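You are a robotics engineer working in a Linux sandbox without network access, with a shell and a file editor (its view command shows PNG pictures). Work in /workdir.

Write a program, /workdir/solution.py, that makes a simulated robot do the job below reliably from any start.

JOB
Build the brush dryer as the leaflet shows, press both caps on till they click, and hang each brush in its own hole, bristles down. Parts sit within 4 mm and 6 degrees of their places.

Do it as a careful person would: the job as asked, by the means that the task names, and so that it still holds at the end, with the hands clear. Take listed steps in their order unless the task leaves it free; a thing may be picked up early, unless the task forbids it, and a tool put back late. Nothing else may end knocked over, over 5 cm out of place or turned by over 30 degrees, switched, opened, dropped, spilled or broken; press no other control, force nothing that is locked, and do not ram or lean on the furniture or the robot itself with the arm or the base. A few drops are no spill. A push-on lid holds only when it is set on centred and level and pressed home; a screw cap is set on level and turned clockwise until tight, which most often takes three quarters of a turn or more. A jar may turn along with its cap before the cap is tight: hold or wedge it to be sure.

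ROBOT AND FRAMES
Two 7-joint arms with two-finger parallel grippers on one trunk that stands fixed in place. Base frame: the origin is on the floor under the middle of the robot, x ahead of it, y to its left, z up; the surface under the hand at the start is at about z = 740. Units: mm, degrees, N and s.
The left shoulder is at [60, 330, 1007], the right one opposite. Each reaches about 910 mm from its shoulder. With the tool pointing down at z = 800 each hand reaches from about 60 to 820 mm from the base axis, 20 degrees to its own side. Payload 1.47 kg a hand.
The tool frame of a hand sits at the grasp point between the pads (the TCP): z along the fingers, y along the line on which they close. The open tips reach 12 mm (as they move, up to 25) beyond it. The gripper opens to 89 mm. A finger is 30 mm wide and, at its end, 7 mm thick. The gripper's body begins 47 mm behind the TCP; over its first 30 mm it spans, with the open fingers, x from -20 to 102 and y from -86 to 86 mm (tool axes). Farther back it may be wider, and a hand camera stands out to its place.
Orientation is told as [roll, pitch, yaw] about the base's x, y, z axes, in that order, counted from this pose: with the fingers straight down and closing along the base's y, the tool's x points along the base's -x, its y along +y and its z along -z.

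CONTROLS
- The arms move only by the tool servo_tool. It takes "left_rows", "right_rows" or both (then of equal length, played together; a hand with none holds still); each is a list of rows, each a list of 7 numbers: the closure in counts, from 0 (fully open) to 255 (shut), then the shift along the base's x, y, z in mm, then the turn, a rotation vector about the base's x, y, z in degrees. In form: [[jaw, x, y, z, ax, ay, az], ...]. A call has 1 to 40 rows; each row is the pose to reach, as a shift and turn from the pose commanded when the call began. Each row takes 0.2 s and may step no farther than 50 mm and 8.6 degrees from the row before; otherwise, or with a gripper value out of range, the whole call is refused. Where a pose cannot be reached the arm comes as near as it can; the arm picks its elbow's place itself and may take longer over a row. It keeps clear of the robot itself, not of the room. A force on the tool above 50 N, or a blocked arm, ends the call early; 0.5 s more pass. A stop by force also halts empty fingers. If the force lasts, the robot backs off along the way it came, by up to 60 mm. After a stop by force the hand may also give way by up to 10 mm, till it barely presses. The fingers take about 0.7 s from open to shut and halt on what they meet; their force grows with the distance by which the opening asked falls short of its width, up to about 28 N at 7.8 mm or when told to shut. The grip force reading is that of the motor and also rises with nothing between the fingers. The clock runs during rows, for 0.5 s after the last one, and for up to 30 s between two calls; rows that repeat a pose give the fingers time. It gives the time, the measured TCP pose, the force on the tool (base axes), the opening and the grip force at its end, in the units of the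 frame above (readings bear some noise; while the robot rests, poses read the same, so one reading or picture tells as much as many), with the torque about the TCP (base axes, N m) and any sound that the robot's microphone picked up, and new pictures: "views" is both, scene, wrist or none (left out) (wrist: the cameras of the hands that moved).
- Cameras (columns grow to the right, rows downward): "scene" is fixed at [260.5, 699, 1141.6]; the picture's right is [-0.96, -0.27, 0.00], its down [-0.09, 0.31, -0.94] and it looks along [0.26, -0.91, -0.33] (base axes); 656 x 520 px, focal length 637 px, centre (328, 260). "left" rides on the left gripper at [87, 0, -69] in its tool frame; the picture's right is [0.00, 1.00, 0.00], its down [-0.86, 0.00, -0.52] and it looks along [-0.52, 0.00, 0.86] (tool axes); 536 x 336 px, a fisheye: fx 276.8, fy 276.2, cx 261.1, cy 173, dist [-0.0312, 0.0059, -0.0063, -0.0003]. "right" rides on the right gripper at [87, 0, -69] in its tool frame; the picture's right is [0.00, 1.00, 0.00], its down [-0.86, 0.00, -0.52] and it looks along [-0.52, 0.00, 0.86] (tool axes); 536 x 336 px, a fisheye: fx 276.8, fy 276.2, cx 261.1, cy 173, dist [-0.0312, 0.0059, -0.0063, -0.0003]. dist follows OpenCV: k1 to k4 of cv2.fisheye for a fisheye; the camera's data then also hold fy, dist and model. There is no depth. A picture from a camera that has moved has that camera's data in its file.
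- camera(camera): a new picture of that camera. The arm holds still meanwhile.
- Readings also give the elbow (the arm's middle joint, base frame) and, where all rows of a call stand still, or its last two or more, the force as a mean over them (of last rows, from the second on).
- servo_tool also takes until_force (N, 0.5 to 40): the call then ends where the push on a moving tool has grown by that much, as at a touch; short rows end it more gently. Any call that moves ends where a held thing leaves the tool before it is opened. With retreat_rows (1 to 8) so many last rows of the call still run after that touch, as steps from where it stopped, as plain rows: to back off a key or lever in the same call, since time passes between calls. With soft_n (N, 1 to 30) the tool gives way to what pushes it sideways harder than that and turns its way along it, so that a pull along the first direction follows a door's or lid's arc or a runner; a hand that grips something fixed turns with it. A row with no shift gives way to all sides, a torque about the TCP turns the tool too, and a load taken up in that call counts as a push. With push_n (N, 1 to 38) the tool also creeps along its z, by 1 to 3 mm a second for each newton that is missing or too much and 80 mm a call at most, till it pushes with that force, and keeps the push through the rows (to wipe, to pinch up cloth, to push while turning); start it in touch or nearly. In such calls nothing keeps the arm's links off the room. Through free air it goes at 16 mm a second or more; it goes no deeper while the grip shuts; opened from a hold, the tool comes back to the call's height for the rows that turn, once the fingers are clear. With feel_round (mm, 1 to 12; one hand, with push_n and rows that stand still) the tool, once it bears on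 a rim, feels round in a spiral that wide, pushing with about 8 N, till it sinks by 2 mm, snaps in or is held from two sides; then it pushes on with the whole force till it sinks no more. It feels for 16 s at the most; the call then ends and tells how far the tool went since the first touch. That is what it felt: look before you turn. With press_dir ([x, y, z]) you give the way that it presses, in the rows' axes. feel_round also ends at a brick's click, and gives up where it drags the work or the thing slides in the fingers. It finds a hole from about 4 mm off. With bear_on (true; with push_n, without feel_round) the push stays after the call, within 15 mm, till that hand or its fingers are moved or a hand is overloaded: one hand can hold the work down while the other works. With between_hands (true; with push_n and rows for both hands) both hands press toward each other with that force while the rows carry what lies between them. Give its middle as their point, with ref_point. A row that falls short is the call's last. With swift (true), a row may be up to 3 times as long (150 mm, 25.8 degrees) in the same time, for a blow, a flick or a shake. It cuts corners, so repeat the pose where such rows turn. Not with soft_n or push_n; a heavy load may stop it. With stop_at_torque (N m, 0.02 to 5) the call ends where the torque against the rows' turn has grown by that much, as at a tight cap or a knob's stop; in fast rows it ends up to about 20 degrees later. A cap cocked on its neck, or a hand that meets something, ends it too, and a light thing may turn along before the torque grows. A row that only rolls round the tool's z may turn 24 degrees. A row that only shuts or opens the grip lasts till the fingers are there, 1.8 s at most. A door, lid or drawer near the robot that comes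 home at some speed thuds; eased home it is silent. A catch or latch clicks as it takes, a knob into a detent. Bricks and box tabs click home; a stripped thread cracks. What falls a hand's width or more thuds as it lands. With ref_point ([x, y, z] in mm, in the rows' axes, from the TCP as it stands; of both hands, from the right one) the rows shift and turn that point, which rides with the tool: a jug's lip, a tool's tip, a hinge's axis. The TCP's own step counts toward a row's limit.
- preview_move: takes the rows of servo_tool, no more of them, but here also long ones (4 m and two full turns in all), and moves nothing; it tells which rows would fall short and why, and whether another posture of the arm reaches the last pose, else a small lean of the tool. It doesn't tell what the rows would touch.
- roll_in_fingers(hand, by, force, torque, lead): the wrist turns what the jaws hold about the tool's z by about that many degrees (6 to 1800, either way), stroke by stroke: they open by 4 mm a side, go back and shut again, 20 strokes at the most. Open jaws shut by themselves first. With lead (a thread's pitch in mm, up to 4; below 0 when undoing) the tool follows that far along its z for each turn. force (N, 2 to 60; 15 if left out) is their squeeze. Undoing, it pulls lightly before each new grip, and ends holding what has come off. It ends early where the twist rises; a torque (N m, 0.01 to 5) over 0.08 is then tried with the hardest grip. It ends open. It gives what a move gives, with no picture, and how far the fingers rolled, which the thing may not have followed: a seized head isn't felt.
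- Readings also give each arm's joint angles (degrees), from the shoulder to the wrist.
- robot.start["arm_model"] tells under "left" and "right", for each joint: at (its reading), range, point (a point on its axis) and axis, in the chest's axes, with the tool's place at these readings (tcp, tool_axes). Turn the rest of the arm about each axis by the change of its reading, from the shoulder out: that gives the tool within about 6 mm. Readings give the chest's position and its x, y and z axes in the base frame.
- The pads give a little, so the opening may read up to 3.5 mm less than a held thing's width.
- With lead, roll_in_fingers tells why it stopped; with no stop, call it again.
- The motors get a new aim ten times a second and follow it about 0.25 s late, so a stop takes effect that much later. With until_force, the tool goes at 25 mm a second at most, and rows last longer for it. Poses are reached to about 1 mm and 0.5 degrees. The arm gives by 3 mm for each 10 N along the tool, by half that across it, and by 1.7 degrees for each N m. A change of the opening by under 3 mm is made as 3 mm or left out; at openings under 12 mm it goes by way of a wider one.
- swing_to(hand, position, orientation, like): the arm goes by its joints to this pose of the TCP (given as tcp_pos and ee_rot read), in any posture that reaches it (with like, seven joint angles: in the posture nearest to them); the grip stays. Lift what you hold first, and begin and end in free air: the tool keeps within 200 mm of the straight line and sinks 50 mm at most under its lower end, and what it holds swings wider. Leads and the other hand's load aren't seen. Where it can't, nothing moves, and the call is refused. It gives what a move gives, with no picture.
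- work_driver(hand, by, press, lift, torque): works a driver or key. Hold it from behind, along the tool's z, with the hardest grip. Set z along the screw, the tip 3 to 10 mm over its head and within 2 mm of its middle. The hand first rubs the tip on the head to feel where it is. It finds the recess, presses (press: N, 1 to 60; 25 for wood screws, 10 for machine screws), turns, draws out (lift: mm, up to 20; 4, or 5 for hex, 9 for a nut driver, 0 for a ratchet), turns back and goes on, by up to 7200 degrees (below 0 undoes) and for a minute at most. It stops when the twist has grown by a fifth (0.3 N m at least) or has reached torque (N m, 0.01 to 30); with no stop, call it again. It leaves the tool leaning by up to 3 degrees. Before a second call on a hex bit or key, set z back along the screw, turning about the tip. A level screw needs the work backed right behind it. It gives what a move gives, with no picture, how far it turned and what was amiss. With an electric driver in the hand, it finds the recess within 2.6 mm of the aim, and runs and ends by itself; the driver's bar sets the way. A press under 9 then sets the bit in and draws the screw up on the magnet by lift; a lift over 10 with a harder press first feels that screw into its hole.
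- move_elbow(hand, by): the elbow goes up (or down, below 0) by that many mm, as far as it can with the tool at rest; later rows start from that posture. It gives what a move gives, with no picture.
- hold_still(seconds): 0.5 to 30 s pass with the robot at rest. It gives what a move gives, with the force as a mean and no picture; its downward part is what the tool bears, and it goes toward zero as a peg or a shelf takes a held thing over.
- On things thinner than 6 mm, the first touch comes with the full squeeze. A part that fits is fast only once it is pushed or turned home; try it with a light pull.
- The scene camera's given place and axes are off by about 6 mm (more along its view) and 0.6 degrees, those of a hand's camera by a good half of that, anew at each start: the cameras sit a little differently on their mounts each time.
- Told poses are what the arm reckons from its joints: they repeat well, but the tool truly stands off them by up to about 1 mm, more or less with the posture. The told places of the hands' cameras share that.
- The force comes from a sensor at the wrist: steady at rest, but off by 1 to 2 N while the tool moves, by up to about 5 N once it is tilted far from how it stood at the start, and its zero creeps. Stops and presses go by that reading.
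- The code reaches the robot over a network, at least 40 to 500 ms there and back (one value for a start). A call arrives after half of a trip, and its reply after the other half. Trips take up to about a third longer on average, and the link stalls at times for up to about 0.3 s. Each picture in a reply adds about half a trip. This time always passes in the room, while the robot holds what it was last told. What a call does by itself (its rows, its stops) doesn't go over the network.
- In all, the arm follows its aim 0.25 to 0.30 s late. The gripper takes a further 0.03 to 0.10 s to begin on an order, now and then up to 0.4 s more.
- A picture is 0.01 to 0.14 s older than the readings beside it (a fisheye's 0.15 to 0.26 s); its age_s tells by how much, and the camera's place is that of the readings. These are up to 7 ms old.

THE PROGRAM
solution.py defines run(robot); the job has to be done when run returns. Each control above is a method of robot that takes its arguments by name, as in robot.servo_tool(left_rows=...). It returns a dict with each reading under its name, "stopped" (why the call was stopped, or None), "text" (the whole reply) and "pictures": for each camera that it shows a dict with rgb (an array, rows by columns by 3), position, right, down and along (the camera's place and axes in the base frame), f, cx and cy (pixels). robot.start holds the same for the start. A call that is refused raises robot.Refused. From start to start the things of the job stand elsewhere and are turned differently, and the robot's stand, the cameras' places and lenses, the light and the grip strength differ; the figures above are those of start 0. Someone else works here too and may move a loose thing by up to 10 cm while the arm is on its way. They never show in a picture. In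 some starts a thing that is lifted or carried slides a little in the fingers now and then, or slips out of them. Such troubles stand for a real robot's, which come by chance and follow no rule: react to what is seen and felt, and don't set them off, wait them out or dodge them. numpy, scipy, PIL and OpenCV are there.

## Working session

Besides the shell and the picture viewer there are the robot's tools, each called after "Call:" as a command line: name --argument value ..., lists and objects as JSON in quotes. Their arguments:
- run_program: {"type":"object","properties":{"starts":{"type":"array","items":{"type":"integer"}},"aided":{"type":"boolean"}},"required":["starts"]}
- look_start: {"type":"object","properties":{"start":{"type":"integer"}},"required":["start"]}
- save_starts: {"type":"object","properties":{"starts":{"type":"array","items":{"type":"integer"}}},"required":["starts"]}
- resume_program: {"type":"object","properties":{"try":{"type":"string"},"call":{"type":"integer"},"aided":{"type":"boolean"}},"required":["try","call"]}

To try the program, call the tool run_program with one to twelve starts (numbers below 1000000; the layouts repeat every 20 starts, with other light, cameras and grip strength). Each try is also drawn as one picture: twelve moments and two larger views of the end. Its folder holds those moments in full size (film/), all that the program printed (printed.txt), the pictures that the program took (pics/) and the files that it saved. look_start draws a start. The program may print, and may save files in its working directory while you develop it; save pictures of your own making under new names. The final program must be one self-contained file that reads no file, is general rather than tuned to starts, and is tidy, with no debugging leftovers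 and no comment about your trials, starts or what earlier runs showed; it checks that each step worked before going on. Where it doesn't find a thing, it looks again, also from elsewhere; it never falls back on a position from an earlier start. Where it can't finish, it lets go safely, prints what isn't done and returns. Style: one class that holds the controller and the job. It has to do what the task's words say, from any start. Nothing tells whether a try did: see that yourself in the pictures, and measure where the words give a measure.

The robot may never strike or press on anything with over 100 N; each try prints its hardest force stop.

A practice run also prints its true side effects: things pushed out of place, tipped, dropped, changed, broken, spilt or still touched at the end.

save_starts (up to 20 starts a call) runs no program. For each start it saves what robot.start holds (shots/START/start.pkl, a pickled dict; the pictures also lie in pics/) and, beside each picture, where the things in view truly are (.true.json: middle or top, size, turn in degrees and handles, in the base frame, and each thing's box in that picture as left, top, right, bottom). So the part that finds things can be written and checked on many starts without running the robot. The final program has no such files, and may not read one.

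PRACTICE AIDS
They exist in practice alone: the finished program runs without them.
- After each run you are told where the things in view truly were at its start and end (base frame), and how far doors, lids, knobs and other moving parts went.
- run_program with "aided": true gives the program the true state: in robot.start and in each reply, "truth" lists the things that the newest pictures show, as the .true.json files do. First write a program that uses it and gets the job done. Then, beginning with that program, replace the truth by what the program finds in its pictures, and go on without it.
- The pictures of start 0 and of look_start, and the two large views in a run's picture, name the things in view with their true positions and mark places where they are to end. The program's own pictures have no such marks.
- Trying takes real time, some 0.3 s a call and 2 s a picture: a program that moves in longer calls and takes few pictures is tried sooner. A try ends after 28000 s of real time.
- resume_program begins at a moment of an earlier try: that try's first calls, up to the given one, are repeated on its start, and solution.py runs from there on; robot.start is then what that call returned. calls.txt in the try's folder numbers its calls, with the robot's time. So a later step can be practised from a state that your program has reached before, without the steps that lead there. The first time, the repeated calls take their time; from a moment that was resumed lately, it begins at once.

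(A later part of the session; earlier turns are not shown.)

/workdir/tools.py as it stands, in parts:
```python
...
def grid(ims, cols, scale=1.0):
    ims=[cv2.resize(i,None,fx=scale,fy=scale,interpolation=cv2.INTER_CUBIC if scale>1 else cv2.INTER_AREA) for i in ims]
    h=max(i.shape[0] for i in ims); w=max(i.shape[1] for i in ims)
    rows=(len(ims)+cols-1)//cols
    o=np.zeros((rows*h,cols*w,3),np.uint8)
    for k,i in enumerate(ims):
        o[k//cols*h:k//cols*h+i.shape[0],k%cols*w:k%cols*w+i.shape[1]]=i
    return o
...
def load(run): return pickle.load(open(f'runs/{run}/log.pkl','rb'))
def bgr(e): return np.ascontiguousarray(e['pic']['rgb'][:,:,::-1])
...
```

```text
NOTE 206.6 ['right hand out of reach, approached as far as the arm can: row 1 (row 1: the arm would meet the othe']
pink high [ 501.1 -123.2  926.5]
NOTE 216.7 ['right hand out of reach, approached as far as the arm can: row 3 (row 3: the arm would meet the othe']
NOTE 218.0 ['right hand out of reach, approached as far as the arm can: row 1 (row 1: the arm would meet the othe']
NOTE 224.2 ['left hand out of reach, approached as far as the arm can: row 2 (row 2: the arm would meet the robot']
NOTE 225.1 ['left hand out of reach, approached as far as the arm can: row 1 (row 1: the arm would meet the robot']
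NOTE 227.0 ['left hand out of reach, approached as far as the arm can: row 1 (row 1: the arm would meet the robot']
NOTE 231.4 ['left hand out of reach, approached as far as the arm can: row 1 (row 1: the arm would meet the robot']
NOTE 239.0 ['left hand out of reach, approached as far as the arm can: row 34 (row 34: the arm would meet the rob']
SLID black [ 103.8 -123.2  251.9] [-170.4 -230.8   43.8] 90 90
yellow high [ 508.  -142.2  947.4]

start 12: the program crashed; ended at 191 s after 130 calls; force stops 0; side effects: none; picture: runs/012_start12/film.png
truly, at the start (base frame, mm): brush rail middle [480.0, -55.0, 765.0], turned -90.0 degrees; square post middle [414.0, 30.0, 802.0], turned -90.0 degrees; square post middle [414.0, -140.0, 802.0], turned -90.0 degrees; pink blush brush middle [500.0, -262.0, 769.0], turned -90.0 degrees; black buffing brush middle [503.0, 196.0, 768.0], turned -90.0 degrees; teal contour brush middle [502.0, 112.0, 767.0], turned -90.0 degrees; red concealer brush middle [505.0, -304.0, 766.0], turned -90.0 degrees; purple blending brush middle [504.0, 154.0, 765.0], turned -90.0 degrees; yellow liner brush middle [508.0, -220.0, 764.0], turned -90.0 degrees; post cap middle [486.0, 303.0, 749.0], turned 89.0 degrees; post cap middle [419.0, -26.0, 756.0], turned 66.0 degrees; green work board middle [518.0, -55.0, 756.0], turned -90.0 degrees; dryer foot middle [573.0, -55.0, 761.0], turned -90.0 degrees
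truly, at the end (base frame, mm): brush rail middle [574.0, -52.0, 824.0], turned -90.0 degrees; square post middle [414.0, 30.0, 802.0], turned -90.0 degrees; square post middle [573.0, -170.0, 809.0], turned -90.0 degrees; pink blush brush middle [442.0, -91.0, 759.0], turned -121.0 degrees; black buffing brush middle [503.0, 196.0, 768.0], turned -90.0 degrees; teal contour brush middle [502.0, 112.0, 767.0], turned -90.0 degrees; red concealer brush middle [505.0, -304.0, 766.0], turned -90.0 degrees; purple blending brush middle [504.0, 154.0, 765.0], turned -90.0 degrees; yellow liner brush middle [508.0, -220.0, 764.0], turned -90.0 degrees; post cap middle [486.0, 303.0, 749.0], turned 89.0 degrees; post cap middle [419.0, -26.0, 756.0], turned 66.0 degrees; green work board middle [518.0, -55.0, 756.0], turned -90.0 degrees
]
NOTE 127.6 ['left hand out of reach, approached as far as the arm can: row 1 (row 1: joint 2, 7 at its end (1 is ']
NOTE 129.2 ['left hand out of reach, approached as far as the arm can: row 1 (row 1: joint 2, 7 at its end (1 is ']
missed cap (array([-12.68447608, -96.95044816, 241.48555789]), {'name': 'post cap', 'centre': [486.0, 303.0, 749.0], 'size': [19.0, 19.0, 17.0], 'yaw': 89.0, 'tilt': 0, 'foot_top_z': [740.0, 757.0]})
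missed cap (array([ 0.71309636,  0.1       , 64.79885411]), {'name': 'post cap', 'centre': [419.0, -26.0, 756.0], 'size': [19.0, 19.0, 17.0], 'yaw': 66.0, 'tilt': 0, 'foot_top_z': [748.0, 765.0]})
NOTE 165.3 ['right hand out of reach, approached as far as the arm can: row 14 (row 14: the arm would meet the ot']
NOTE 166.2 ['right hand out of reach, approached as far as the arm can: row 1 (row 1: the arm would meet the othe']
NOTE 167.1 ['right hand out of reach, approached as far as the arm can: row 1 (row 1: the arm would meet the othe']
pink high [ 549.2 -109.8  932.4]
NOTE 177.9 ['right hand out of reach, approached as far as the arm can: row 2 (row 2: the arm would meet the othe']
NOTE 184.1 ['left hand out of reach, approached as far as the arm can: row 2 (row 2: the arm would meet the robot']
NOTE 185.0 ['left hand out of reach, approached as far as the arm can: row 1 (row 1: the arm would meet the robot']
NOTE 186.6 ['left hand out of reach, approached as far as the arm can: row 1 (row 1: the arm would meet the robot']
NOTE 190.6 ['left hand out of reach, approached as far as the arm can: row 1 (row 1: the arm would meet the robot']
Traceback (most recent call last):
  File "solution.py", line 130, in run
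    try: job(x,robot)
         ~~~^^^^^^^^^
  File "solution.py", line 237, in job
    x.glide(h,hole+V(-70,0,170),R,-120,130)
    ~~~~~~~^^^^^^^^^^^^^^^^^^^^^^^^^^^^^^^^
  File "solution.py", line 91, in glide
    r=s.upd(s.r.servo_tool(**{h+'_rows':[[float(x) for x in r] for r in rows]}))
            ~~~~~~~~~~~~~~^^^^^^^^^^^^^^^^^^^^^^^^^^^^^^^^^^^^^^^^^^^^^^^^^^^^^
Refused: the rows must be a list of 1 to 40 entries

start 14: the program ran to its end; ended at 345 s after 234 calls; force stops 0; side effects: none; picture: runs/012_start14/film.png
truly, at the start (base frame, mm): brush rail middle [430.0, -55.0, 765.0], turned -90.0 degrees; square post middle [364.0, 30.0, 802.0], turned -90.0 degrees; square post middle [364.0, -140.0, 802.0], turned -90.0 degrees; pink blush brush middle [450.0, -262.0, 769.0], turned -90.0 degrees; black buffing brush middle [453.0, 196.0, 768.0], turned -90.0 degrees; teal contour brush middle [452.0, 112.0, 767.0], turned -90.0 degrees; red concealer brush middle [455.0, -304.0, 766.0], turned -90.0 degrees; purple blending brush middle [454.0, 154.0, 765.0], turned -90.0 degrees; yellow liner brush middle [458.0, -220.0, 764.0], turned -90.0 degrees; post cap middle [284.0, -78.0, 749.0], turned 50.0 degrees; post cap middle [363.0, -179.0, 756.0], turned 78.0 degrees; green work board middle [468.0, -55.0, 756.0], turned -90.0 degrees; dryer foot middle [523.0, -55.0, 761.0], turned -90.0 degrees; dryer leaflet middle [762.0, -31.0, 873.0], turned -99.0 degrees
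truly, at the end (base frame, mm): brush rail middle [562.0, -57.0, 823.0], turned -107.0 degrees; square post middle [364.0, 30.0, 802.0], turned -90.0 degrees; square post middle [526.0, -170.0, 809.0], turned -90.0 degrees; pink blush brush middle [422.0, -69.0, 759.0], turned 151.0 degrees; black buffing brush middle [453.0, 196.0, 768.0], turned -90.0 degrees; teal contour brush middle [448.0, 17.0, 762.0], turned -75.0 degrees; red concealer brush middle [471.0, -155.0, 765.0], turned -85.0 degrees; purple blending brush middle [405.0, -86.0, 773.0], turned -86.0 degrees; yellow liner brush middle [471.0, -133.0, 765.0], turned 113.0 degrees; post cap middle [284.0, -78.0, 749.0], turned 50.0 degrees; post cap middle [508.0, -201.0, 759.0], turned 96.0 degrees; green work board middle [468.0, -55.0, 756.0], turned -90.0 degrees; dryer foot middle [524.0, -54.0, 761.0], turned -90.0 degrees
rm can: row 1 (row 1: joint 7 at its end (1 is at ']
NOTE 20.1 ['left hand out of reach, approached as far as the arm can: row 1 (row 1: joint 7 at its end (1 is at ']
NOTE 36.7 ['left hand out of reach, approached as far as the arm can: row 1 (row 1: joint 7 at its end (1 is at ']
NOTE 40.1 ['left hand out of reach, approached as far as the arm can: row 1 (row 1: joint 7 at its end (1 is at ']
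NOTE 40.9 ['left hand out of reach, approached as far as the arm can: row 1 (row 1: joint 7 at its end (1 is at ']
NOTE 42.4 ['left hand out of reach, approached as far as the arm can: row 4 (row 4: joint 7 at its end (1 is at ']
SLID post [111.1  -4.4  88. ] [162.4  -7.2  50.5] 0 0
NOTE 112.5 ['left hand out of reach, approached as far as the arm can: row 7 (row 7: joint 2, 7 at its end (1 is ']
NOTE 113.4 ['left hand out of reach, approached as far as the arm can: row 1 (row 1: joint 2, 7 at its end (1 is ']
NOTE 114.2 ['left hand out of reach, approached as far as the arm can: row 1 (row 1: joint 2, 7 at its end (1 is ']
missed cap (array([ 261.91117622, -123.0223114 ,  250.46302455]), {'name': 'post cap', 'centre': [284.0, -78.0, 749.0], 'size': [19.0, 19.0, 17.0], 'yaw': 50.0, 'tilt': 0, 'foot_top_z': [740.0, 757.0]})
NOTE 153.6 ['heard: thud']
NOTE 167.7 ['right hand out of reach, approached as far as the arm can: row 12 (row 12: the arm would meet the ot']
NOTE 168.5 ['right hand out of reach, approached as far as the arm can: row 1 (row 1: the arm would meet the othe']
NOTE 169.3 ['right hand out of reach, approached as far as the arm can: row 1 (row 1: the arm would meet the othe']
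pink high [ 500.6 -150.2  921.4]
NOTE 179.5 ['right hand out of reach, approached as far as the arm can: row 2 (row 2: the arm would meet the othe']
NOTE 185.1 ['left hand out of reach, approached as far as the arm can: row 3 (row 3: the arm would meet the robot']
NOTE 185.8 ['left hand out of reach, approached as far as the arm can: row 1 (row 1: the arm would meet the robot']
NOTE 186.7 ['left hand out of reach, approached as far as the arm can: row 1 (row 1: the arm would meet the robot']
NOTE 190.3 ['left hand out of reach, approached as far as the arm can: row 1 (row 1: the arm would meet the robot']
NOTE 197.5 ['left hand out of reach, approached as far as the arm can: row 33 (row 33: the arm would meet the rob']
SLID black [  89.6 -119.3  249.7] [-168.7 -231.7   45. ] 90 90
teal high [508.  -40.1 930.2]
purple high [ 508.3 -108.6  947.2]
yellow high [ 508.1 -142.   947.2]

start 15: the program crashed; ended at 140 s after 88 calls; force stops 0; side effects: none; picture: runs/012_start15/film.png
truly, at the start (base frame, mm): brush rail middle [430.0, -5.0, 765.0], turned -90.0 degrees; square post middle [364.0, 80.0, 802.0], turned -90.0 degrees; square post middle [364.0, -90.0, 802.0], turned -90.0 degrees; pink blush brush middle [450.0, -212.0, 769.0], turned -90.0 degrees; black buffing brush middle [453.0, 246.0, 768.0], turned -90.0 degrees; teal contour brush middle [452.0, 162.0, 767.0], turned -90.0 degrees; red concealer brush middle [455.0, -254.0, 766.0], turned -90.0 degrees; purple blending brush middle [454.0, 204.0, 765.0], turned -90.0 degrees; yellow liner brush middle [458.0, -170.0, 764.0], turned -90.0 degrees; post cap middle [380.0, -130.0, 756.0], turned -102.0 degrees; post cap middle [393.0, -356.0, 749.0], turned 37.0 degrees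; green work board middle [468.0, -5.0, 756.0], turned -90.0 degrees; dryer foot middle [523.0, -5.0, 761.0], turned -90.0 degrees
truly, at the end (base frame, mm): brush rail middle [524.0, -2.0, 828.0], turned -90.0 degrees; square post middle [364.0, 80.0, 802.0], turned -90.0 degrees; square post middle [523.0, -120.0, 809.0], turned -90.0 degrees; pink blush brush middle [450.0, -212.0, 769.0], turned -90.0 degrees; black buffing brush middle [453.0, 246.0, 768.0], turned -90.0 degrees; teal contour brush middle [452.0, 162.0, 767.0], turned -90.0 degrees; red concealer brush middle [455.0, -254.0, 766.0], turned -90.0 degrees; purple blending brush middle [454.0, 204.0, 765.0], turned -90.0 degrees; yellow liner brush middle [458.0, -170.0, 764.0], turned -90.0 degrees; post cap middle [380.0, -130.0, 756.0], turned -102.0 degrees; post cap middle [393.0, -356.0, 749.0], turned 37.0 degrees; green work board middle [468.0, -5.0, 756.0], turned -90.0 degrees; dryer foot middle [523.0, -5.0, 761.0], turned -90.0 degrees
NOTE 20.7 ['left hand out of reach, approached as far as the arm can: row 1 (row 1: joint 7 at its end (1 is at ']
NOTE 21.9 ['left hand out of reach, approached as far as the arm can: row 1 (row 1: joint 7 at its end (1 is at ']
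NOTE 42.3 ['left hand out of reach, approached as far as the arm can: row 1 (row 1: joint 7 at its end (1 is at ']
NOTE 43.2 ['left hand out of reach, approached as far as the arm can: row 1 (row 1: joint 7 at its end (1 is at ']
NOTE 45.6 ['left hand out of reach, approached as far as the arm can: row 1 (row 1: joint 7 at its end (1 is at ']
NOTE 46.5 ['left hand out of reach, approached as far as the arm can: row 1 (row 1: joint 7 at its end (1 is at ']
NOTE 48.3 ['left hand out of reach, approached as far as the arm can: row 4 (row 4: joint 7 at its end (1 is at ']
NOTE 52.8 ['left hand out of reach, approached as far as the arm can: row 2 (row 2: joint 7 at its end (1 is at ']
NOTE 54.1 ['left hand out of reach, approached as far as the arm can: row 3 (row 3: joint 7 at its end (1 is at ']
SLID post [ 49.    8.  180.5] [ 90.9   9.2 160.4] 0 0
NOTE 70.8 ['left hand out of reach, approached as far as the arm can: row 3 (row 3: joint 7 at its end (1 is at ']
felt post
NOTE 73.7 ['left hand out of reach, approached as far as the arm can: row 11 (row 11: joint 7 at its end (1 is a']
NOTE 138.0 ['left hand out of reach, approached as far as the arm can: row 6 (row 6: the arm would meet the robot']
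NOTE 139.2 ['left hand out of reach, approached as far as the arm can: row 1 (row 1: joint 2, 7 at its end (1 is ']
Traceback (most recent call last):
  File "solution.py", line 130, in run
    try: job(x,robot)
         ~~~^^^^^^^^^
  File "solution.py", line 212, in job
    x.move(h,p,step=10,gap=34,until_force=4); x.show(h,'at cap')
    ~~~~~~^^^^^^^^^^^^^^^^^^^^^^^^^^^^^^^^^^
  File "solution.py", line 51, in move
    r=s.upd(s.r.servo_tool(**{h+'_rows':[[float(x) for x in r] for r in rows]},**kw))
            ~~~~~~~~~~~~~~^^^^^^^^^^^^^^^^^^^^^^^^^^^^^^^^^^^^^^^^^^^^^^^^^^^^^^^^^^
Refused: the rows must be a list of 1 to 40 entries

start 16: the program crashed; ended at 109 s after 76 calls; force stops 0; side effects: none; picture: runs/012_start16/film.png
truly, at the start (base frame, mm): brush rail middle [480.0, 45.0, 765.0], turned -90.0 degrees; square post middle [414.0, 130.0, 802.0], turned -90.0 degrees; square post middle [414.0, -40.0, 802.0], turned -90.0 degrees; pink blush brush middle [500.0, -162.0, 769.0], turned -90.0 degrees; black buffing brush middle [503.0, 296.0, 768.0], turned -90.0 degrees; teal contour brush middle [502.0, 212.0, 767.0], turned -90.0 degrees; red concealer brush middle [505.0, -204.0, 766.0], turned -90.0 degrees; purple blending brush middle [504.0, 254.0, 765.0], turned -90.0 degrees; yellow liner brush middle [508.0, -120.0, 764.0], turned -90.0 degrees; post cap middle [388.0, -128.0, 756.0], turned 133.0 degrees; post cap middle [494.0, -300.0, 749.0], turned -117.0 degrees; green work board middle [518.0, 45.0, 756.0], turned -90.0 degrees; dryer foot middle [573.0, 45.0, 761.0], turned -90.0 degrees
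truly, at the end (base frame, mm): brush rail middle [480.0, 45.0, 765.0], turned -90.0 degrees; square post middle [414.0, 130.0, 802.0], turned -90.0 degrees; square post middle [574.0, -73.0, 808.0], turned -90.0 degrees; pink blush brush middle [500.0, -162.0, 769.0], turned -90.0 degrees; black buffing brush middle [503.0, 296.0, 768.0], turned -90.0 degrees; teal contour brush middle [502.0, 212.0, 767.0], turned -90.0 degrees; red concealer brush middle [505.0, -204.0, 766.0], turned -90.0 degrees; purple blending brush middle [504.0, 254.0, 765.0], turned -90.0 degrees; yellow liner brush middle [508.0, -120.0, 764.0], turned -90.0 degrees; post cap middle [388.0, -128.0, 756.0], turned 133.0 degrees; post cap middle [494.0, -300.0, 749.0], turned -117.0 degrees; green work board middle [518.0, 45.0, 756.0], turned -90.0 degrees; dryer foot middle [573.0, 45.0, 761.0], turned -90.0 degrees
rm can: row 1 (row 1: joint 7 at its end (1 is at ']
NOTE 41.9 ['left hand out of reach, approached as far as the arm can: row 1 (row 1: joint 7 at its end (1 is at ']
NOTE 42.7 ['left hand out of reach, approached as far as the arm can: row 1 (row 1: joint 7 at its end (1 is at ']
NOTE 44.5 ['left hand out of reach, approached as far as the arm can: row 5 (row 5: joint 7 at its end (1 is at ']
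NOTE 48.6 ['left hand out of reach, approached as far as the arm can: row 2 (row 2: joint 7 at its end (1 is at ']
NOTE 49.6 ['left hand out of reach, approached as far as the arm can: row 2 (row 2: joint 7 at its end (1 is at ']
SLID post [ 38.4  10.1 153.2] [ 74.1  15.2 156.3] 0 0
NOTE 66.0 ['left hand out of reach, approached as far as the arm can: row 3 (row 3: joint 7 at its end (1 is at ']
felt post
NOTE 68.6 ['left hand out of reach, approached as far as the arm can: row 10 (row 10: joint 7 at its end (1 is a']
NOTE 101.5 ['left hand out of reach, approached as far as the arm can: row 4 (row 4: joint 2, 7 at its end (1 is ']
NOTE 102.5 ['left hand out of reach, approached as far as the arm can: row 1 (row 1: joint 2, 7 at its end (1 is ']
NOTE 103.3 ['left hand out of reach, approached as far as the arm can: row 1 (row 1: joint 2, 7 at its end (1 is ']
NOTE 104.2 ['left hand out of reach, approached as far as the arm can: row 1 (row 1: joint 2, 7 at its end (1 is ']
NOTE 108.6 ['left hand out of reach, approached as far as the arm can: row 1 (row 1: the arm would meet the robot']
Traceback (most recent call last):
  File "solution.py", line 130, in run
    try: job(x,robot)
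         ~~~^^^^^^^^^
  File "solution.py", line 189, in job
    x.move(h,V(fx,by,903)); x.move(h,V(fx,by,890),step=5); cmp('rail',a,inhand(x,h,'brush rail','rail above'))
                            ~~~~~~^^^^^^^^^^^^^^^^^^^^^^^
  File "solution.py", line 51, in move
    r=s.upd(s.r.servo_tool(**{h+'_rows':[[float(x) for x in r] for r in rows]},**kw))
            ~~~~~~~~~~~~~~^^^^^^^^^^^^^^^^^^^^^^^^^^^^^^^^^^^^^^^^^^^^^^^^^^^^^^^^^^
Refused: the rows must be a list of 1 to 40 entries

start 18: the program crashed; ended at 204 s after 112 calls; force stops 0; side effects: pressed on wallx- with the arm or base; picture: runs/012_start18/film.png
truly, at the start (base frame, mm): brush rail middle [430.0, -5.0, 765.0], turned -90.0 degrees; square post middle [364.0, 80.0, 802.0], turned -90.0 degrees; square post middle [364.0, -90.0, 802.0], turned -90.0 degrees; pink blush brush middle [450.0, -212.0, 769.0], turned -90.0 degrees; black buffing brush middle [453.0, 246.0, 768.0], turned -90.0 degrees; teal contour brush middle [452.0, 162.0, 767.0], turned -90.0 degrees; red concealer brush middle [455.0, -254.0, 766.0], turned -90.0 degrees; purple blending brush middle [454.0, 204.0, 765.0], turned -90.0 degrees; yellow liner brush middle [458.0, -170.0, 764.0], turned -90.0 degrees; post cap middle [335.0, 213.0, 756.0], turned 120.0 degrees; post cap middle [313.0, -207.0, 749.0], turned -90.0 degrees; dryer foot middle [523.0, -5.0, 761.0], turned -90.0 degrees; green work board middle [468.0, -5.0, 756.0], turned -90.0 degrees; dryer leaflet middle [741.0, 26.0, 873.0], turned -85.0 degrees
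truly, at the end (base frame, mm): brush rail middle [524.0, -2.0, 828.0], turned -90.0 degrees; square post middle [364.0, 80.0, 802.0], turned -90.0 degrees; square post middle [523.0, -121.0, 809.0], turned -90.0 degrees; pink blush brush middle [450.0, -212.0, 769.0], turned -90.0 degrees; black buffing brush middle [453.0, 246.0, 768.0], turned -90.0 degrees; teal contour brush middle [452.0, 162.0, 767.0], turned -90.0 degrees; red concealer brush middle [455.0, -254.0, 766.0], turned -90.0 degrees; purple blending brush middle [454.0, 204.0, 765.0], turned -90.0 degrees; yellow liner brush middle [458.0, -170.0, 764.0], turned -90.0 degrees; post cap middle [335.0, 213.0, 756.0], turned 120.0 degrees; post cap middle [313.0, -207.0, 749.0], turned -90.0 degrees; green work board middle [468.0, -5.0, 756.0], turned -90.0 degrees; dryer foot middle [523.0, -5.0, 761.0], turned -90.0 degrees; dryer leaflet middle [741.0, 26.0, 873.0], turned -85.0 degrees
hand out of reach, approached as far as the arm can: row 8 (row 8: joint 2, 7 at its end (1 is ']
NOTE 160.2 ['left hand out of reach, approached as far as the arm can: row 1 (row 1: joint 2, 7 at its end (1 is ']
NOTE 161.9 ['left hand out of reach, approached as far as the arm can: row 1 (row 1: joint 2, 7 at its end (1 is ']
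missed cap (array([ 69.655166  , -30.1066108 , 237.88865008]), {'name': 'post cap', 'centre': [335.0, 213.0, 756.0], 'size': [19.0, 19.0, 17.0], 'yaw': 120.0, 'tilt': 0, 'foot_top_z': [748.0, 765.0]})
lying -90.0
STOP 185.1 stopped in row 21 (right hand): the arm was blocked; the commanded pose is now the measured one
STOP 188.9 stopped in row 2 (right hand): the arm was blocked; the commanded pose is now the measured one
STOP 190.9 stopped in row 2 (right hand): the arm was blocked (forearm on something outside); the commanded pose is now the measured one
STOP 193.0 stopped in row 3 (right hand): the arm was blocked; the commanded pose is now the measured one
NOTE 193.0 ['right hand out of reach, approached as far as the arm can: row 3 (row 3: joint 2, 7 at its end (1 is']
STOP 194.4 stopped in row 3 (right hand): the arm was blocked; the commanded pose is now the measured one
NOTE 194.4 ['right hand out of reach, approached as far as the arm can: row 3 (row 3: joint 2, 7 at its end (1 is']
STOP 197.4 stopped in row 2 (right hand): the arm was blocked (upper arm on something outside); the commanded pose is now the measured one
NOTE 203.2 ['right hand out of reach, approached as far as the arm can: row 4 (row 4: the arm would meet the robo']
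Traceback (most recent call last):
  File "solution.py", line 130, in run
    try: job(x,robot)
         ~~~^^^^^^^^^
  File "solution.py", line 237, in job
    x.glide(h,hole+V(-70,0,170),R,-120,130)
    ~~~~~~~^^^^^^^^^^^^^^^^^^^^^^^^^^^^^^^^
  File "solution.py", line 91, in glide
    r=s.upd(s.r.servo_tool(**{h+'_rows':[[float(x) for x in r] for r in rows]}))
            ~~~~~~~~~~~~~~^^^^^^^^^^^^^^^^^^^^^^^^^^^^^^^^^^^^^^^^^^^^^^^^^^^^^
Refused: the rows must be a list of 1 to 40 entries

start 22: the program crashed; ended at 110 s after 75 calls; force stops 0; side effects: none; picture: runs/012_start22/film.png
truly, at the start (base frame, mm): brush rail middle [530.0, 45.0, 765.0], turned -90.0 degrees; square post middle [464.0, 130.0, 802.0], turned -90.0 degrees; square post middle [464.0, -40.0, 802.0], turned -90.0 degrees; pink blush brush middle [550.0, -162.0, 769.0], turned -90.0 degrees; black buffing brush middle [553.0, 296.0, 768.0], turned -90.0 degrees; teal contour brush middle [552.0, 212.0, 767.0], turned -90.0 degrees; red concealer brush middle [555.0, -204.0, 766.0], turned -90.0 degrees; purple blending brush middle [554.0, 254.0, 765.0], turned -90.0 degrees; yellow liner brush middle [558.0, -120.0, 764.0], turned -90.0 degrees; post cap middle [404.0, -124.0, 749.0], turned -84.0 degrees; post cap middle [409.0, 244.0, 749.0], turned 92.0 degrees; green work board middle [568.0, 45.0, 756.0], turned -90.0 degrees; dryer foot middle [623.0, 45.0, 761.0], turned -90.0 degrees
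truly, at the end (base frame, mm): brush rail middle [633.0, 61.0, 765.0], turned -99.0 degrees; square post middle [591.0, 157.0, 805.0], turned -98.0 degrees; square post middle [553.0, -12.0, 802.0], turned -99.0 degrees; pink blush brush middle [620.0, -146.0, 769.0], turned -99.0 degrees; black buffing brush middle [693.0, 306.0, 768.0], turned -99.0 degrees; teal contour brush middle [679.0, 223.0, 767.0], turned -99.0 degrees; red concealer brush middle [618.0, -189.0, 766.0], turned -99.0 degrees; purple blending brush middle [687.0, 264.0, 765.0], turned -99.0 degrees; yellow liner brush middle [634.0, -106.0, 764.0], turned -99.0 degrees; post cap middle [404.0, -124.0, 749.0], turned -84.0 degrees; post cap middle [409.0, 244.0, 749.0], turned 92.0 degrees; green work board middle [669.0, 56.0, 756.0], turned -99.0 degrees

NOTE 42.5 ['left hand out of reach, approached as far as the arm can: row 1 (row 1: joint 7 at its end (1 is at ']
NOTE 44.8 ['left hand out of reach, approached as far as the arm can: row 1 (row 1: joint 7 at its end (1 is at ']
NOTE 45.6 ['left hand out of reach, approached as far as the arm can: row 1 (row 1: joint 7 at its end (1 is at ']
NOTE 54.5 ['left hand out of reach, approached as far as the arm can: row 4 (row 4: joint 7 at its end (1 is at ']
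NOTE 55.5 ['left hand out of reach, approached as far as the arm can: row 2 (row 2: joint 7 at its end (1 is at ']
MOVED {'name': 'square post', 'centre': [553.0, -12.0, 802.0], 'size': [16.0, 16.0, 109.0], 'yaw': -99.0, 'tilt': 0, 'foot_top_z': [748.0, 857.0]}
SLID post [ 88.6 -27.7  20.3] [-70.6 -60.7  49.6] 0 0
NOTE 102.0 ['left hand out of reach, approached as far as the arm can: row 5 (row 5: joint 7 at its end (1 is at ']
NOTE 103.1 ['left hand out of reach, approached as far as the arm can: row 1 (row 1: joint 7 at its end (1 is at ']
NOTE 103.9 ['left hand out of reach, approached as far as the arm can: row 1 (row 1: joint 7 at its end (1 is at ']
MOVED {'name': 'brush rail', 'centre': [633.0, 61.0, 765.0], 'size': [264.0, 30.0, 14.0], 'yaw': -99.0, 'tilt': 0, 'foot_top_z': [758.0, 772.0]}
NOTE 105.0 ['left hand out of reach, approached as far as the arm can: row 1 (row 1: joint 2, 7 at its end (1 is ']
NOTE 109.6 ['left hand out of reach, approached as far as the arm can: row 1 (row 1: the arm would meet the robot']
Traceback (most recent call last):
  File "solution.py", line 130, in run
    try: job(x,robot)
         ~~~^^^^^^^^^
  File "solution.py", line 189, in job
    x.move(h,V(fx,by,903)); x.move(h,V(fx,by,890),step=5); cmp('rail',a,inhand(x,h,'brush rail','rail above'))
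                            ~~~~~~^^^^^^^^^^^^^^^^^^^^^^^
  File "solution.py", line 51, in move
    r=s.upd(s.r.servo_tool(**{h+'_rows':[[float(x) for x in r] for r in rows]},**kw))
            ~~~~~~~~~~~~~~^^^^^^^^^^^^^^^^^^^^^^^^^^^^^^^^^^^^^^^^^^^^^^^^^^^^^^^^^^
Refused: the rows must be a list of 1 to 40 entries
```

```bash
cd /workdir && python3 -c "
from tools import *
for run in ('012_start22','012_start3','012_start10'):
    L=load(run); print(run)
    for e in L[3:22]:
        T=e['truth'] or []
        b=[t for t in T if 'rail' in t['name']]
        h=e['cam']
        print('  ',e['tag'],h,e['read']['time'],e['read'].get(h+'_tcp_pos'),e['read'].get(h+'_ee_rot'),[(t['centre'],t['yaw']) for t in b])
"; ls runs/012_start22; sed -n 28,40p runs/012_start22/calls.txt | cut -c1-200
```

```text
012_start22
   wide left 9.3 [488.7, 295.4, 989.6] [0.2, -0.1, 179.9] [([530.0, 45.0, 765.0], -90.0)]
   survey left 11.3 [528.4, 134.6, 990.3] [0.1, 0.0, 179.9] [([530.0, 45.0, 765.0], -90.0)]
   survey left 14.5 [528.8, 135.7, 989.9] [0.1, 0.0, -90.0] [([530.0, 45.0, 765.0], -90.0)]
   survey left 20.0 [527.8, 135.4, 989.7] [-0.1, 0.0, 20.5] [([530.0, 45.0, 765.0], -90.0)]
   survey left 21.1 [527.7, 135.3, 990.1] [-0.1, 0.1, 20.5] [([530.0, 45.0, 765.0], -90.0)]
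   wide right 24.1 [488.7, -204.5, 989.9] [0.0, 0.1, 179.9] [([530.0, 45.0, 765.0], -90.0)]
   survey right 26.0 [528.8, -44.3, 990.8] [0.1, 0.2, 179.9] [([530.0, 45.0, 765.0], -90.0)]
   survey right 29.3 [528.7, -45.2, 989.6] [0.0, 0.1, 89.7] [([530.0, 45.0, 765.0], -90.0)]
   survey right 34.7 [528.7, -45.1, 989.5] [0.1, 0.2, -90.0] [([530.0, 45.0, 765.0], -90.0)]
   survey right 38.0 [497.8, -44.9, 959.3] [0.2, 25.0, -179.8] [([530.0, 45.0, 765.0], -90.0)]
   socket look left 42.5 [535.0, 136.6, 979.5] [-0.1, 0.2, 20.5] [([530.0, 45.0, 765.0], -90.0)]
   post look left 45.6 [533.8, 138.0, 1038.6] [0.1, -0.1, 19.8] [([530.0, 45.0, 765.0], -90.0)]
   post gripped left 51.5 [464.9, 130.7, 823.5] [-0.1, 0.1, 19.6] [([530.0, 45.0, 765.0], -90.0)]
   post above left 55.5 [587.9, 157.7, 865.8] [1.2, 0.5, 18.9] [([630.0, 63.0, 794.0], -98.0)]
   post set left 66.3 [589.0, 155.3, 905.4] [0.2, 0.0, 19.2] [([632.0, 61.0, 765.0], -99.0)]
   socket look right 74.6 [623.1, -73.1, 860.3] [0.0, 0.1, -179.9] [([632.0, 61.0, 765.0], -99.0)]
   post look right 78.7 [463.8, -39.8, 891.9] [0.0, 0.1, -179.9] [([632.0, 61.0, 765.0], -99.0)]
   post gripped right 82.2 [464.4, -39.9, 822.1] [0.0, 0.1, -179.9] [([632.0, 61.0, 765.0], -99.0)]
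   post above right 86.6 [623.6, -72.6, 851.7] [0.0, 0.1, -179.9] [([632.0, 61.0, 765.0], -99.0)]
012_start3
   wide left 9.8 [488.3, 245.5, 990.9] [-0.1, 0.1, 179.9] [([530.0, -5.0, 765.0], -90.0)]
   survey left 12.3 [529.1, 85.8, 990.1] [-0.1, 0.0, 179.9] [([530.0, -5.0, 765.0], -90.0)]
   survey left 16.3 [528.6, 85.3, 989.6] [-0.1, 0.0, -90.1] [([530.0, -5.0, 765.0], -90.0)]
   survey left 20.0 [527.7, 83.9, 990.1] [0.0, -0.5, 12.4] [([530.0, -5.0, 765.0], -90.0)]
   survey left 21.0 [528.4, 85.1, 989.4] [-0.1, -0.2, 12.6] [([530.0, -5.0, 765.0], -90.0)]
   wide right 24.4 [488.0, -255.4, 990.7] [0.1, -0.1, 179.9] [([530.0, -5.0, 765.0], -90.0)]
   survey right 26.2 [527.7, -95.0, 989.6] [0.2, -0.2, 179.9] [([530.0, -5.0, 765.0], -90.0)]
   survey right 30.2 [528.6, -94.6, 989.8] [0.1, -0.1, 89.9] [([530.0, -5.0, 765.0], -90.0)]
   survey right 35.5 [529.7, -96.3, 990.3] [0.0, 0.5, -90.3] [([530.0, -5.0, 765.0], -90.0)]
   survey right 38.7 [498.5, -95.1, 960.4] [-0.2, 25.1, -179.8] [([530.0, -5.0, 765.0], -90.0)]
   socket look left 43.9 [571.2, 97.0, 927.7] [0.0, 0.4, 12.2] [([530.0, -5.0, 765.0], -90.0)]
   post look left 46.6 [570.8, 95.8, 948.5] [0.5, 0.3, 11.7] [([530.0, -5.0, 765.0], -90.0)]
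   post gripped left 51.0 [464.2, 80.0, 821.4] [0.4, 0.3, 11.3] [([530.0, -5.0, 765.0], -90.0)]
   post above left 55.2 [618.0, 111.7, 865.9] [0.8, 0.7, 11.4] [([637.0, 11.0, 765.0], -104.0)]
   post set left 75.8 [610.8, 110.0, 937.1] [0.7, -0.2, 7.8] [([637.0, 11.0, 765.0], -104.0)]
   socket look right 82.2 [623.2, -122.6, 860.3] [0.0, 0.1, -179.8] [([637.0, 11.0, 765.0], -104.0)]
   post look right 85.8 [464.3, -89.6, 891.7] [0.1, 0.1, -179.8] [([637.0, 11.0, 765.0], -104.0)]
   post gripped right 89.2 [463.6, -89.8, 821.9] [0.1, 0.1, -179.8] [([637.0, 11.0, 765.0], -104.0)]
   post above right 93.4 [623.4, -122.6, 851.7] [0.1, 0.0, -179.8] [([637.0, 11.0, 765.0], -104.0)]
012_start10
   wide left 9.8 [488.0, 245.6, 990.7] [0.0, 0.0, 180.0] [([530.0, -5.0, 765.0], -90.0)]
   survey left 12.4 [528.3, 84.8, 990.3] [0.0, 0.0, 180.0] [([530.0, -5.0, 765.0], -90.0)]
   survey left 15.7 [528.7, 85.1, 990.0] [0.0, -0.1, -90.0] [([530.0, -5.0, 765.0], -90.0)]
   survey left 20.4 [528.0, 85.8, 989.9] [0.0, 0.2, 12.8] [([530.0, -5.0, 765.0], -90.0)]
   survey left 22.3 [528.5, 84.9, 989.7] [0.1, 0.2, 12.8] [([530.0, -5.0, 765.0], -90.0)]
   wide right 25.7 [487.9, -256.0, 990.7] [0.0, 0.0, -179.9] [([530.0, -5.0, 765.0], -90.0)]
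   survey right 27.8 [527.4, -95.0, 990.0] [0.1, -0.1, -179.8] [([530.0, -5.0, 765.0], -90.0)]
   survey right 31.9 [528.8, -95.0, 989.7] [0.0, 0.0, 90.0] [([530.0, -5.0, 765.0], -90.0)]
   survey right 37.3 [528.1, -94.4, 990.6] [0.1, 0.2, -90.0] [([530.0, -5.0, 765.0], -90.0)]
   survey right 40.6 [497.9, -95.2, 959.9] [-0.1, 25.2, -180.0] [([530.0, -5.0, 765.0], -90.0)]
   socket look left 45.3 [571.6, 96.6, 928.0] [0.2, 0.0, 12.3] [([530.0, -5.0, 765.0], -90.0)]
   post look left 48.0 [570.7, 96.3, 949.1] [0.2, 0.1, 11.7] [([530.0, -5.0, 765.0], -90.0)]
   post gripped left 52.6 [464.8, 80.4, 822.1] [0.2, 0.0, 11.4] [([530.0, -5.0, 765.0], -90.0)]
   post above left 57.0 [622.2, 114.0, 862.1] [0.8, 0.5, 10.8] [([664.0, 19.0, 792.0], -99.0)]
   post set left 66.9 [622.9, 111.6, 885.2] [0.1, 0.2, 11.1] [([664.0, 19.0, 765.0], -100.0)]
   socket look right 73.6 [623.2, -123.0, 859.8] [0.0, 0.0, 179.9] [([664.0, 19.0, 765.0], -100.0)]
   post look right 77.5 [464.3, -89.6, 891.5] [0.0, 0.0, 180.0] [([664.0, 19.0, 765.0], -100.0)]
   post gripped right 81.0 [464.6, -89.6, 821.9] [0.0, 0.0, 180.0] [([664.0, 19.0, 765.0], -100.0)]
   post above right 85.4 [623.7, -122.7, 851.7] [0.0, 0.0, 180.0] [([664.0, 19.0, 765.0], -100.0)]
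calls.txt
film
film.png
full.txt
log.pkl
pics
printed.txt
solution.py
28 43.9 s servo_tool
29 44.8 s servo_tool
30 45.6 s servo_tool
31 45.8 s camera
32 49.7 s servo_tool
33 51.5 s servo_tool
34 51.7 s camera
35 53.0 s servo_tool
36 54.5 s servo_tool
37 55.5 s servo_tool
38 55.7 s camera
39 59.4 s servo_tool
40 62.3 s servo_tool
```

```bash
cd /workdir
grep -h "STOP" runs/012*/printed.txt | cut -c1-150 | grep -v blocked; python3 -c "
from tools import *
L=load('012_start11')
E=[e for e in L if e['cam']=='right' and e['tag']!='start']
print([e['tag'] for e in E])
ims=[]
for e in E[:15]:
    im=bgr(e); cv2.putText(im,e['tag'],(5,15),0,.5,(0,0,255),1); ims.append(im)
cv2.imwrite('v/a.png',grid(ims,3,1))
"
```

```text
STOP 192.6 stopped in row 2 (right hand): the force on the tool passed its limit at 50 N (the readings are from after the stop); the commanded pose is
['wide', 'survey', 'survey', 'survey', 'survey', 'socket look', 'post look', 'post gripped', 'post above', 'post set', 'pins look', 'rail look', 'rail gripped', 'rail above', 'rail set', 'cap high', 'cap look', 'cap gripped', 'cap above', 'cap rests', 'cap set', 'pink look', 'pink gripped', 'pink above', 'pink set', 'red look', 'red gripped', 'red above', 'red set', 'yellow look', 'yellow gripped', 'yellow above', 'yellow set']
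```

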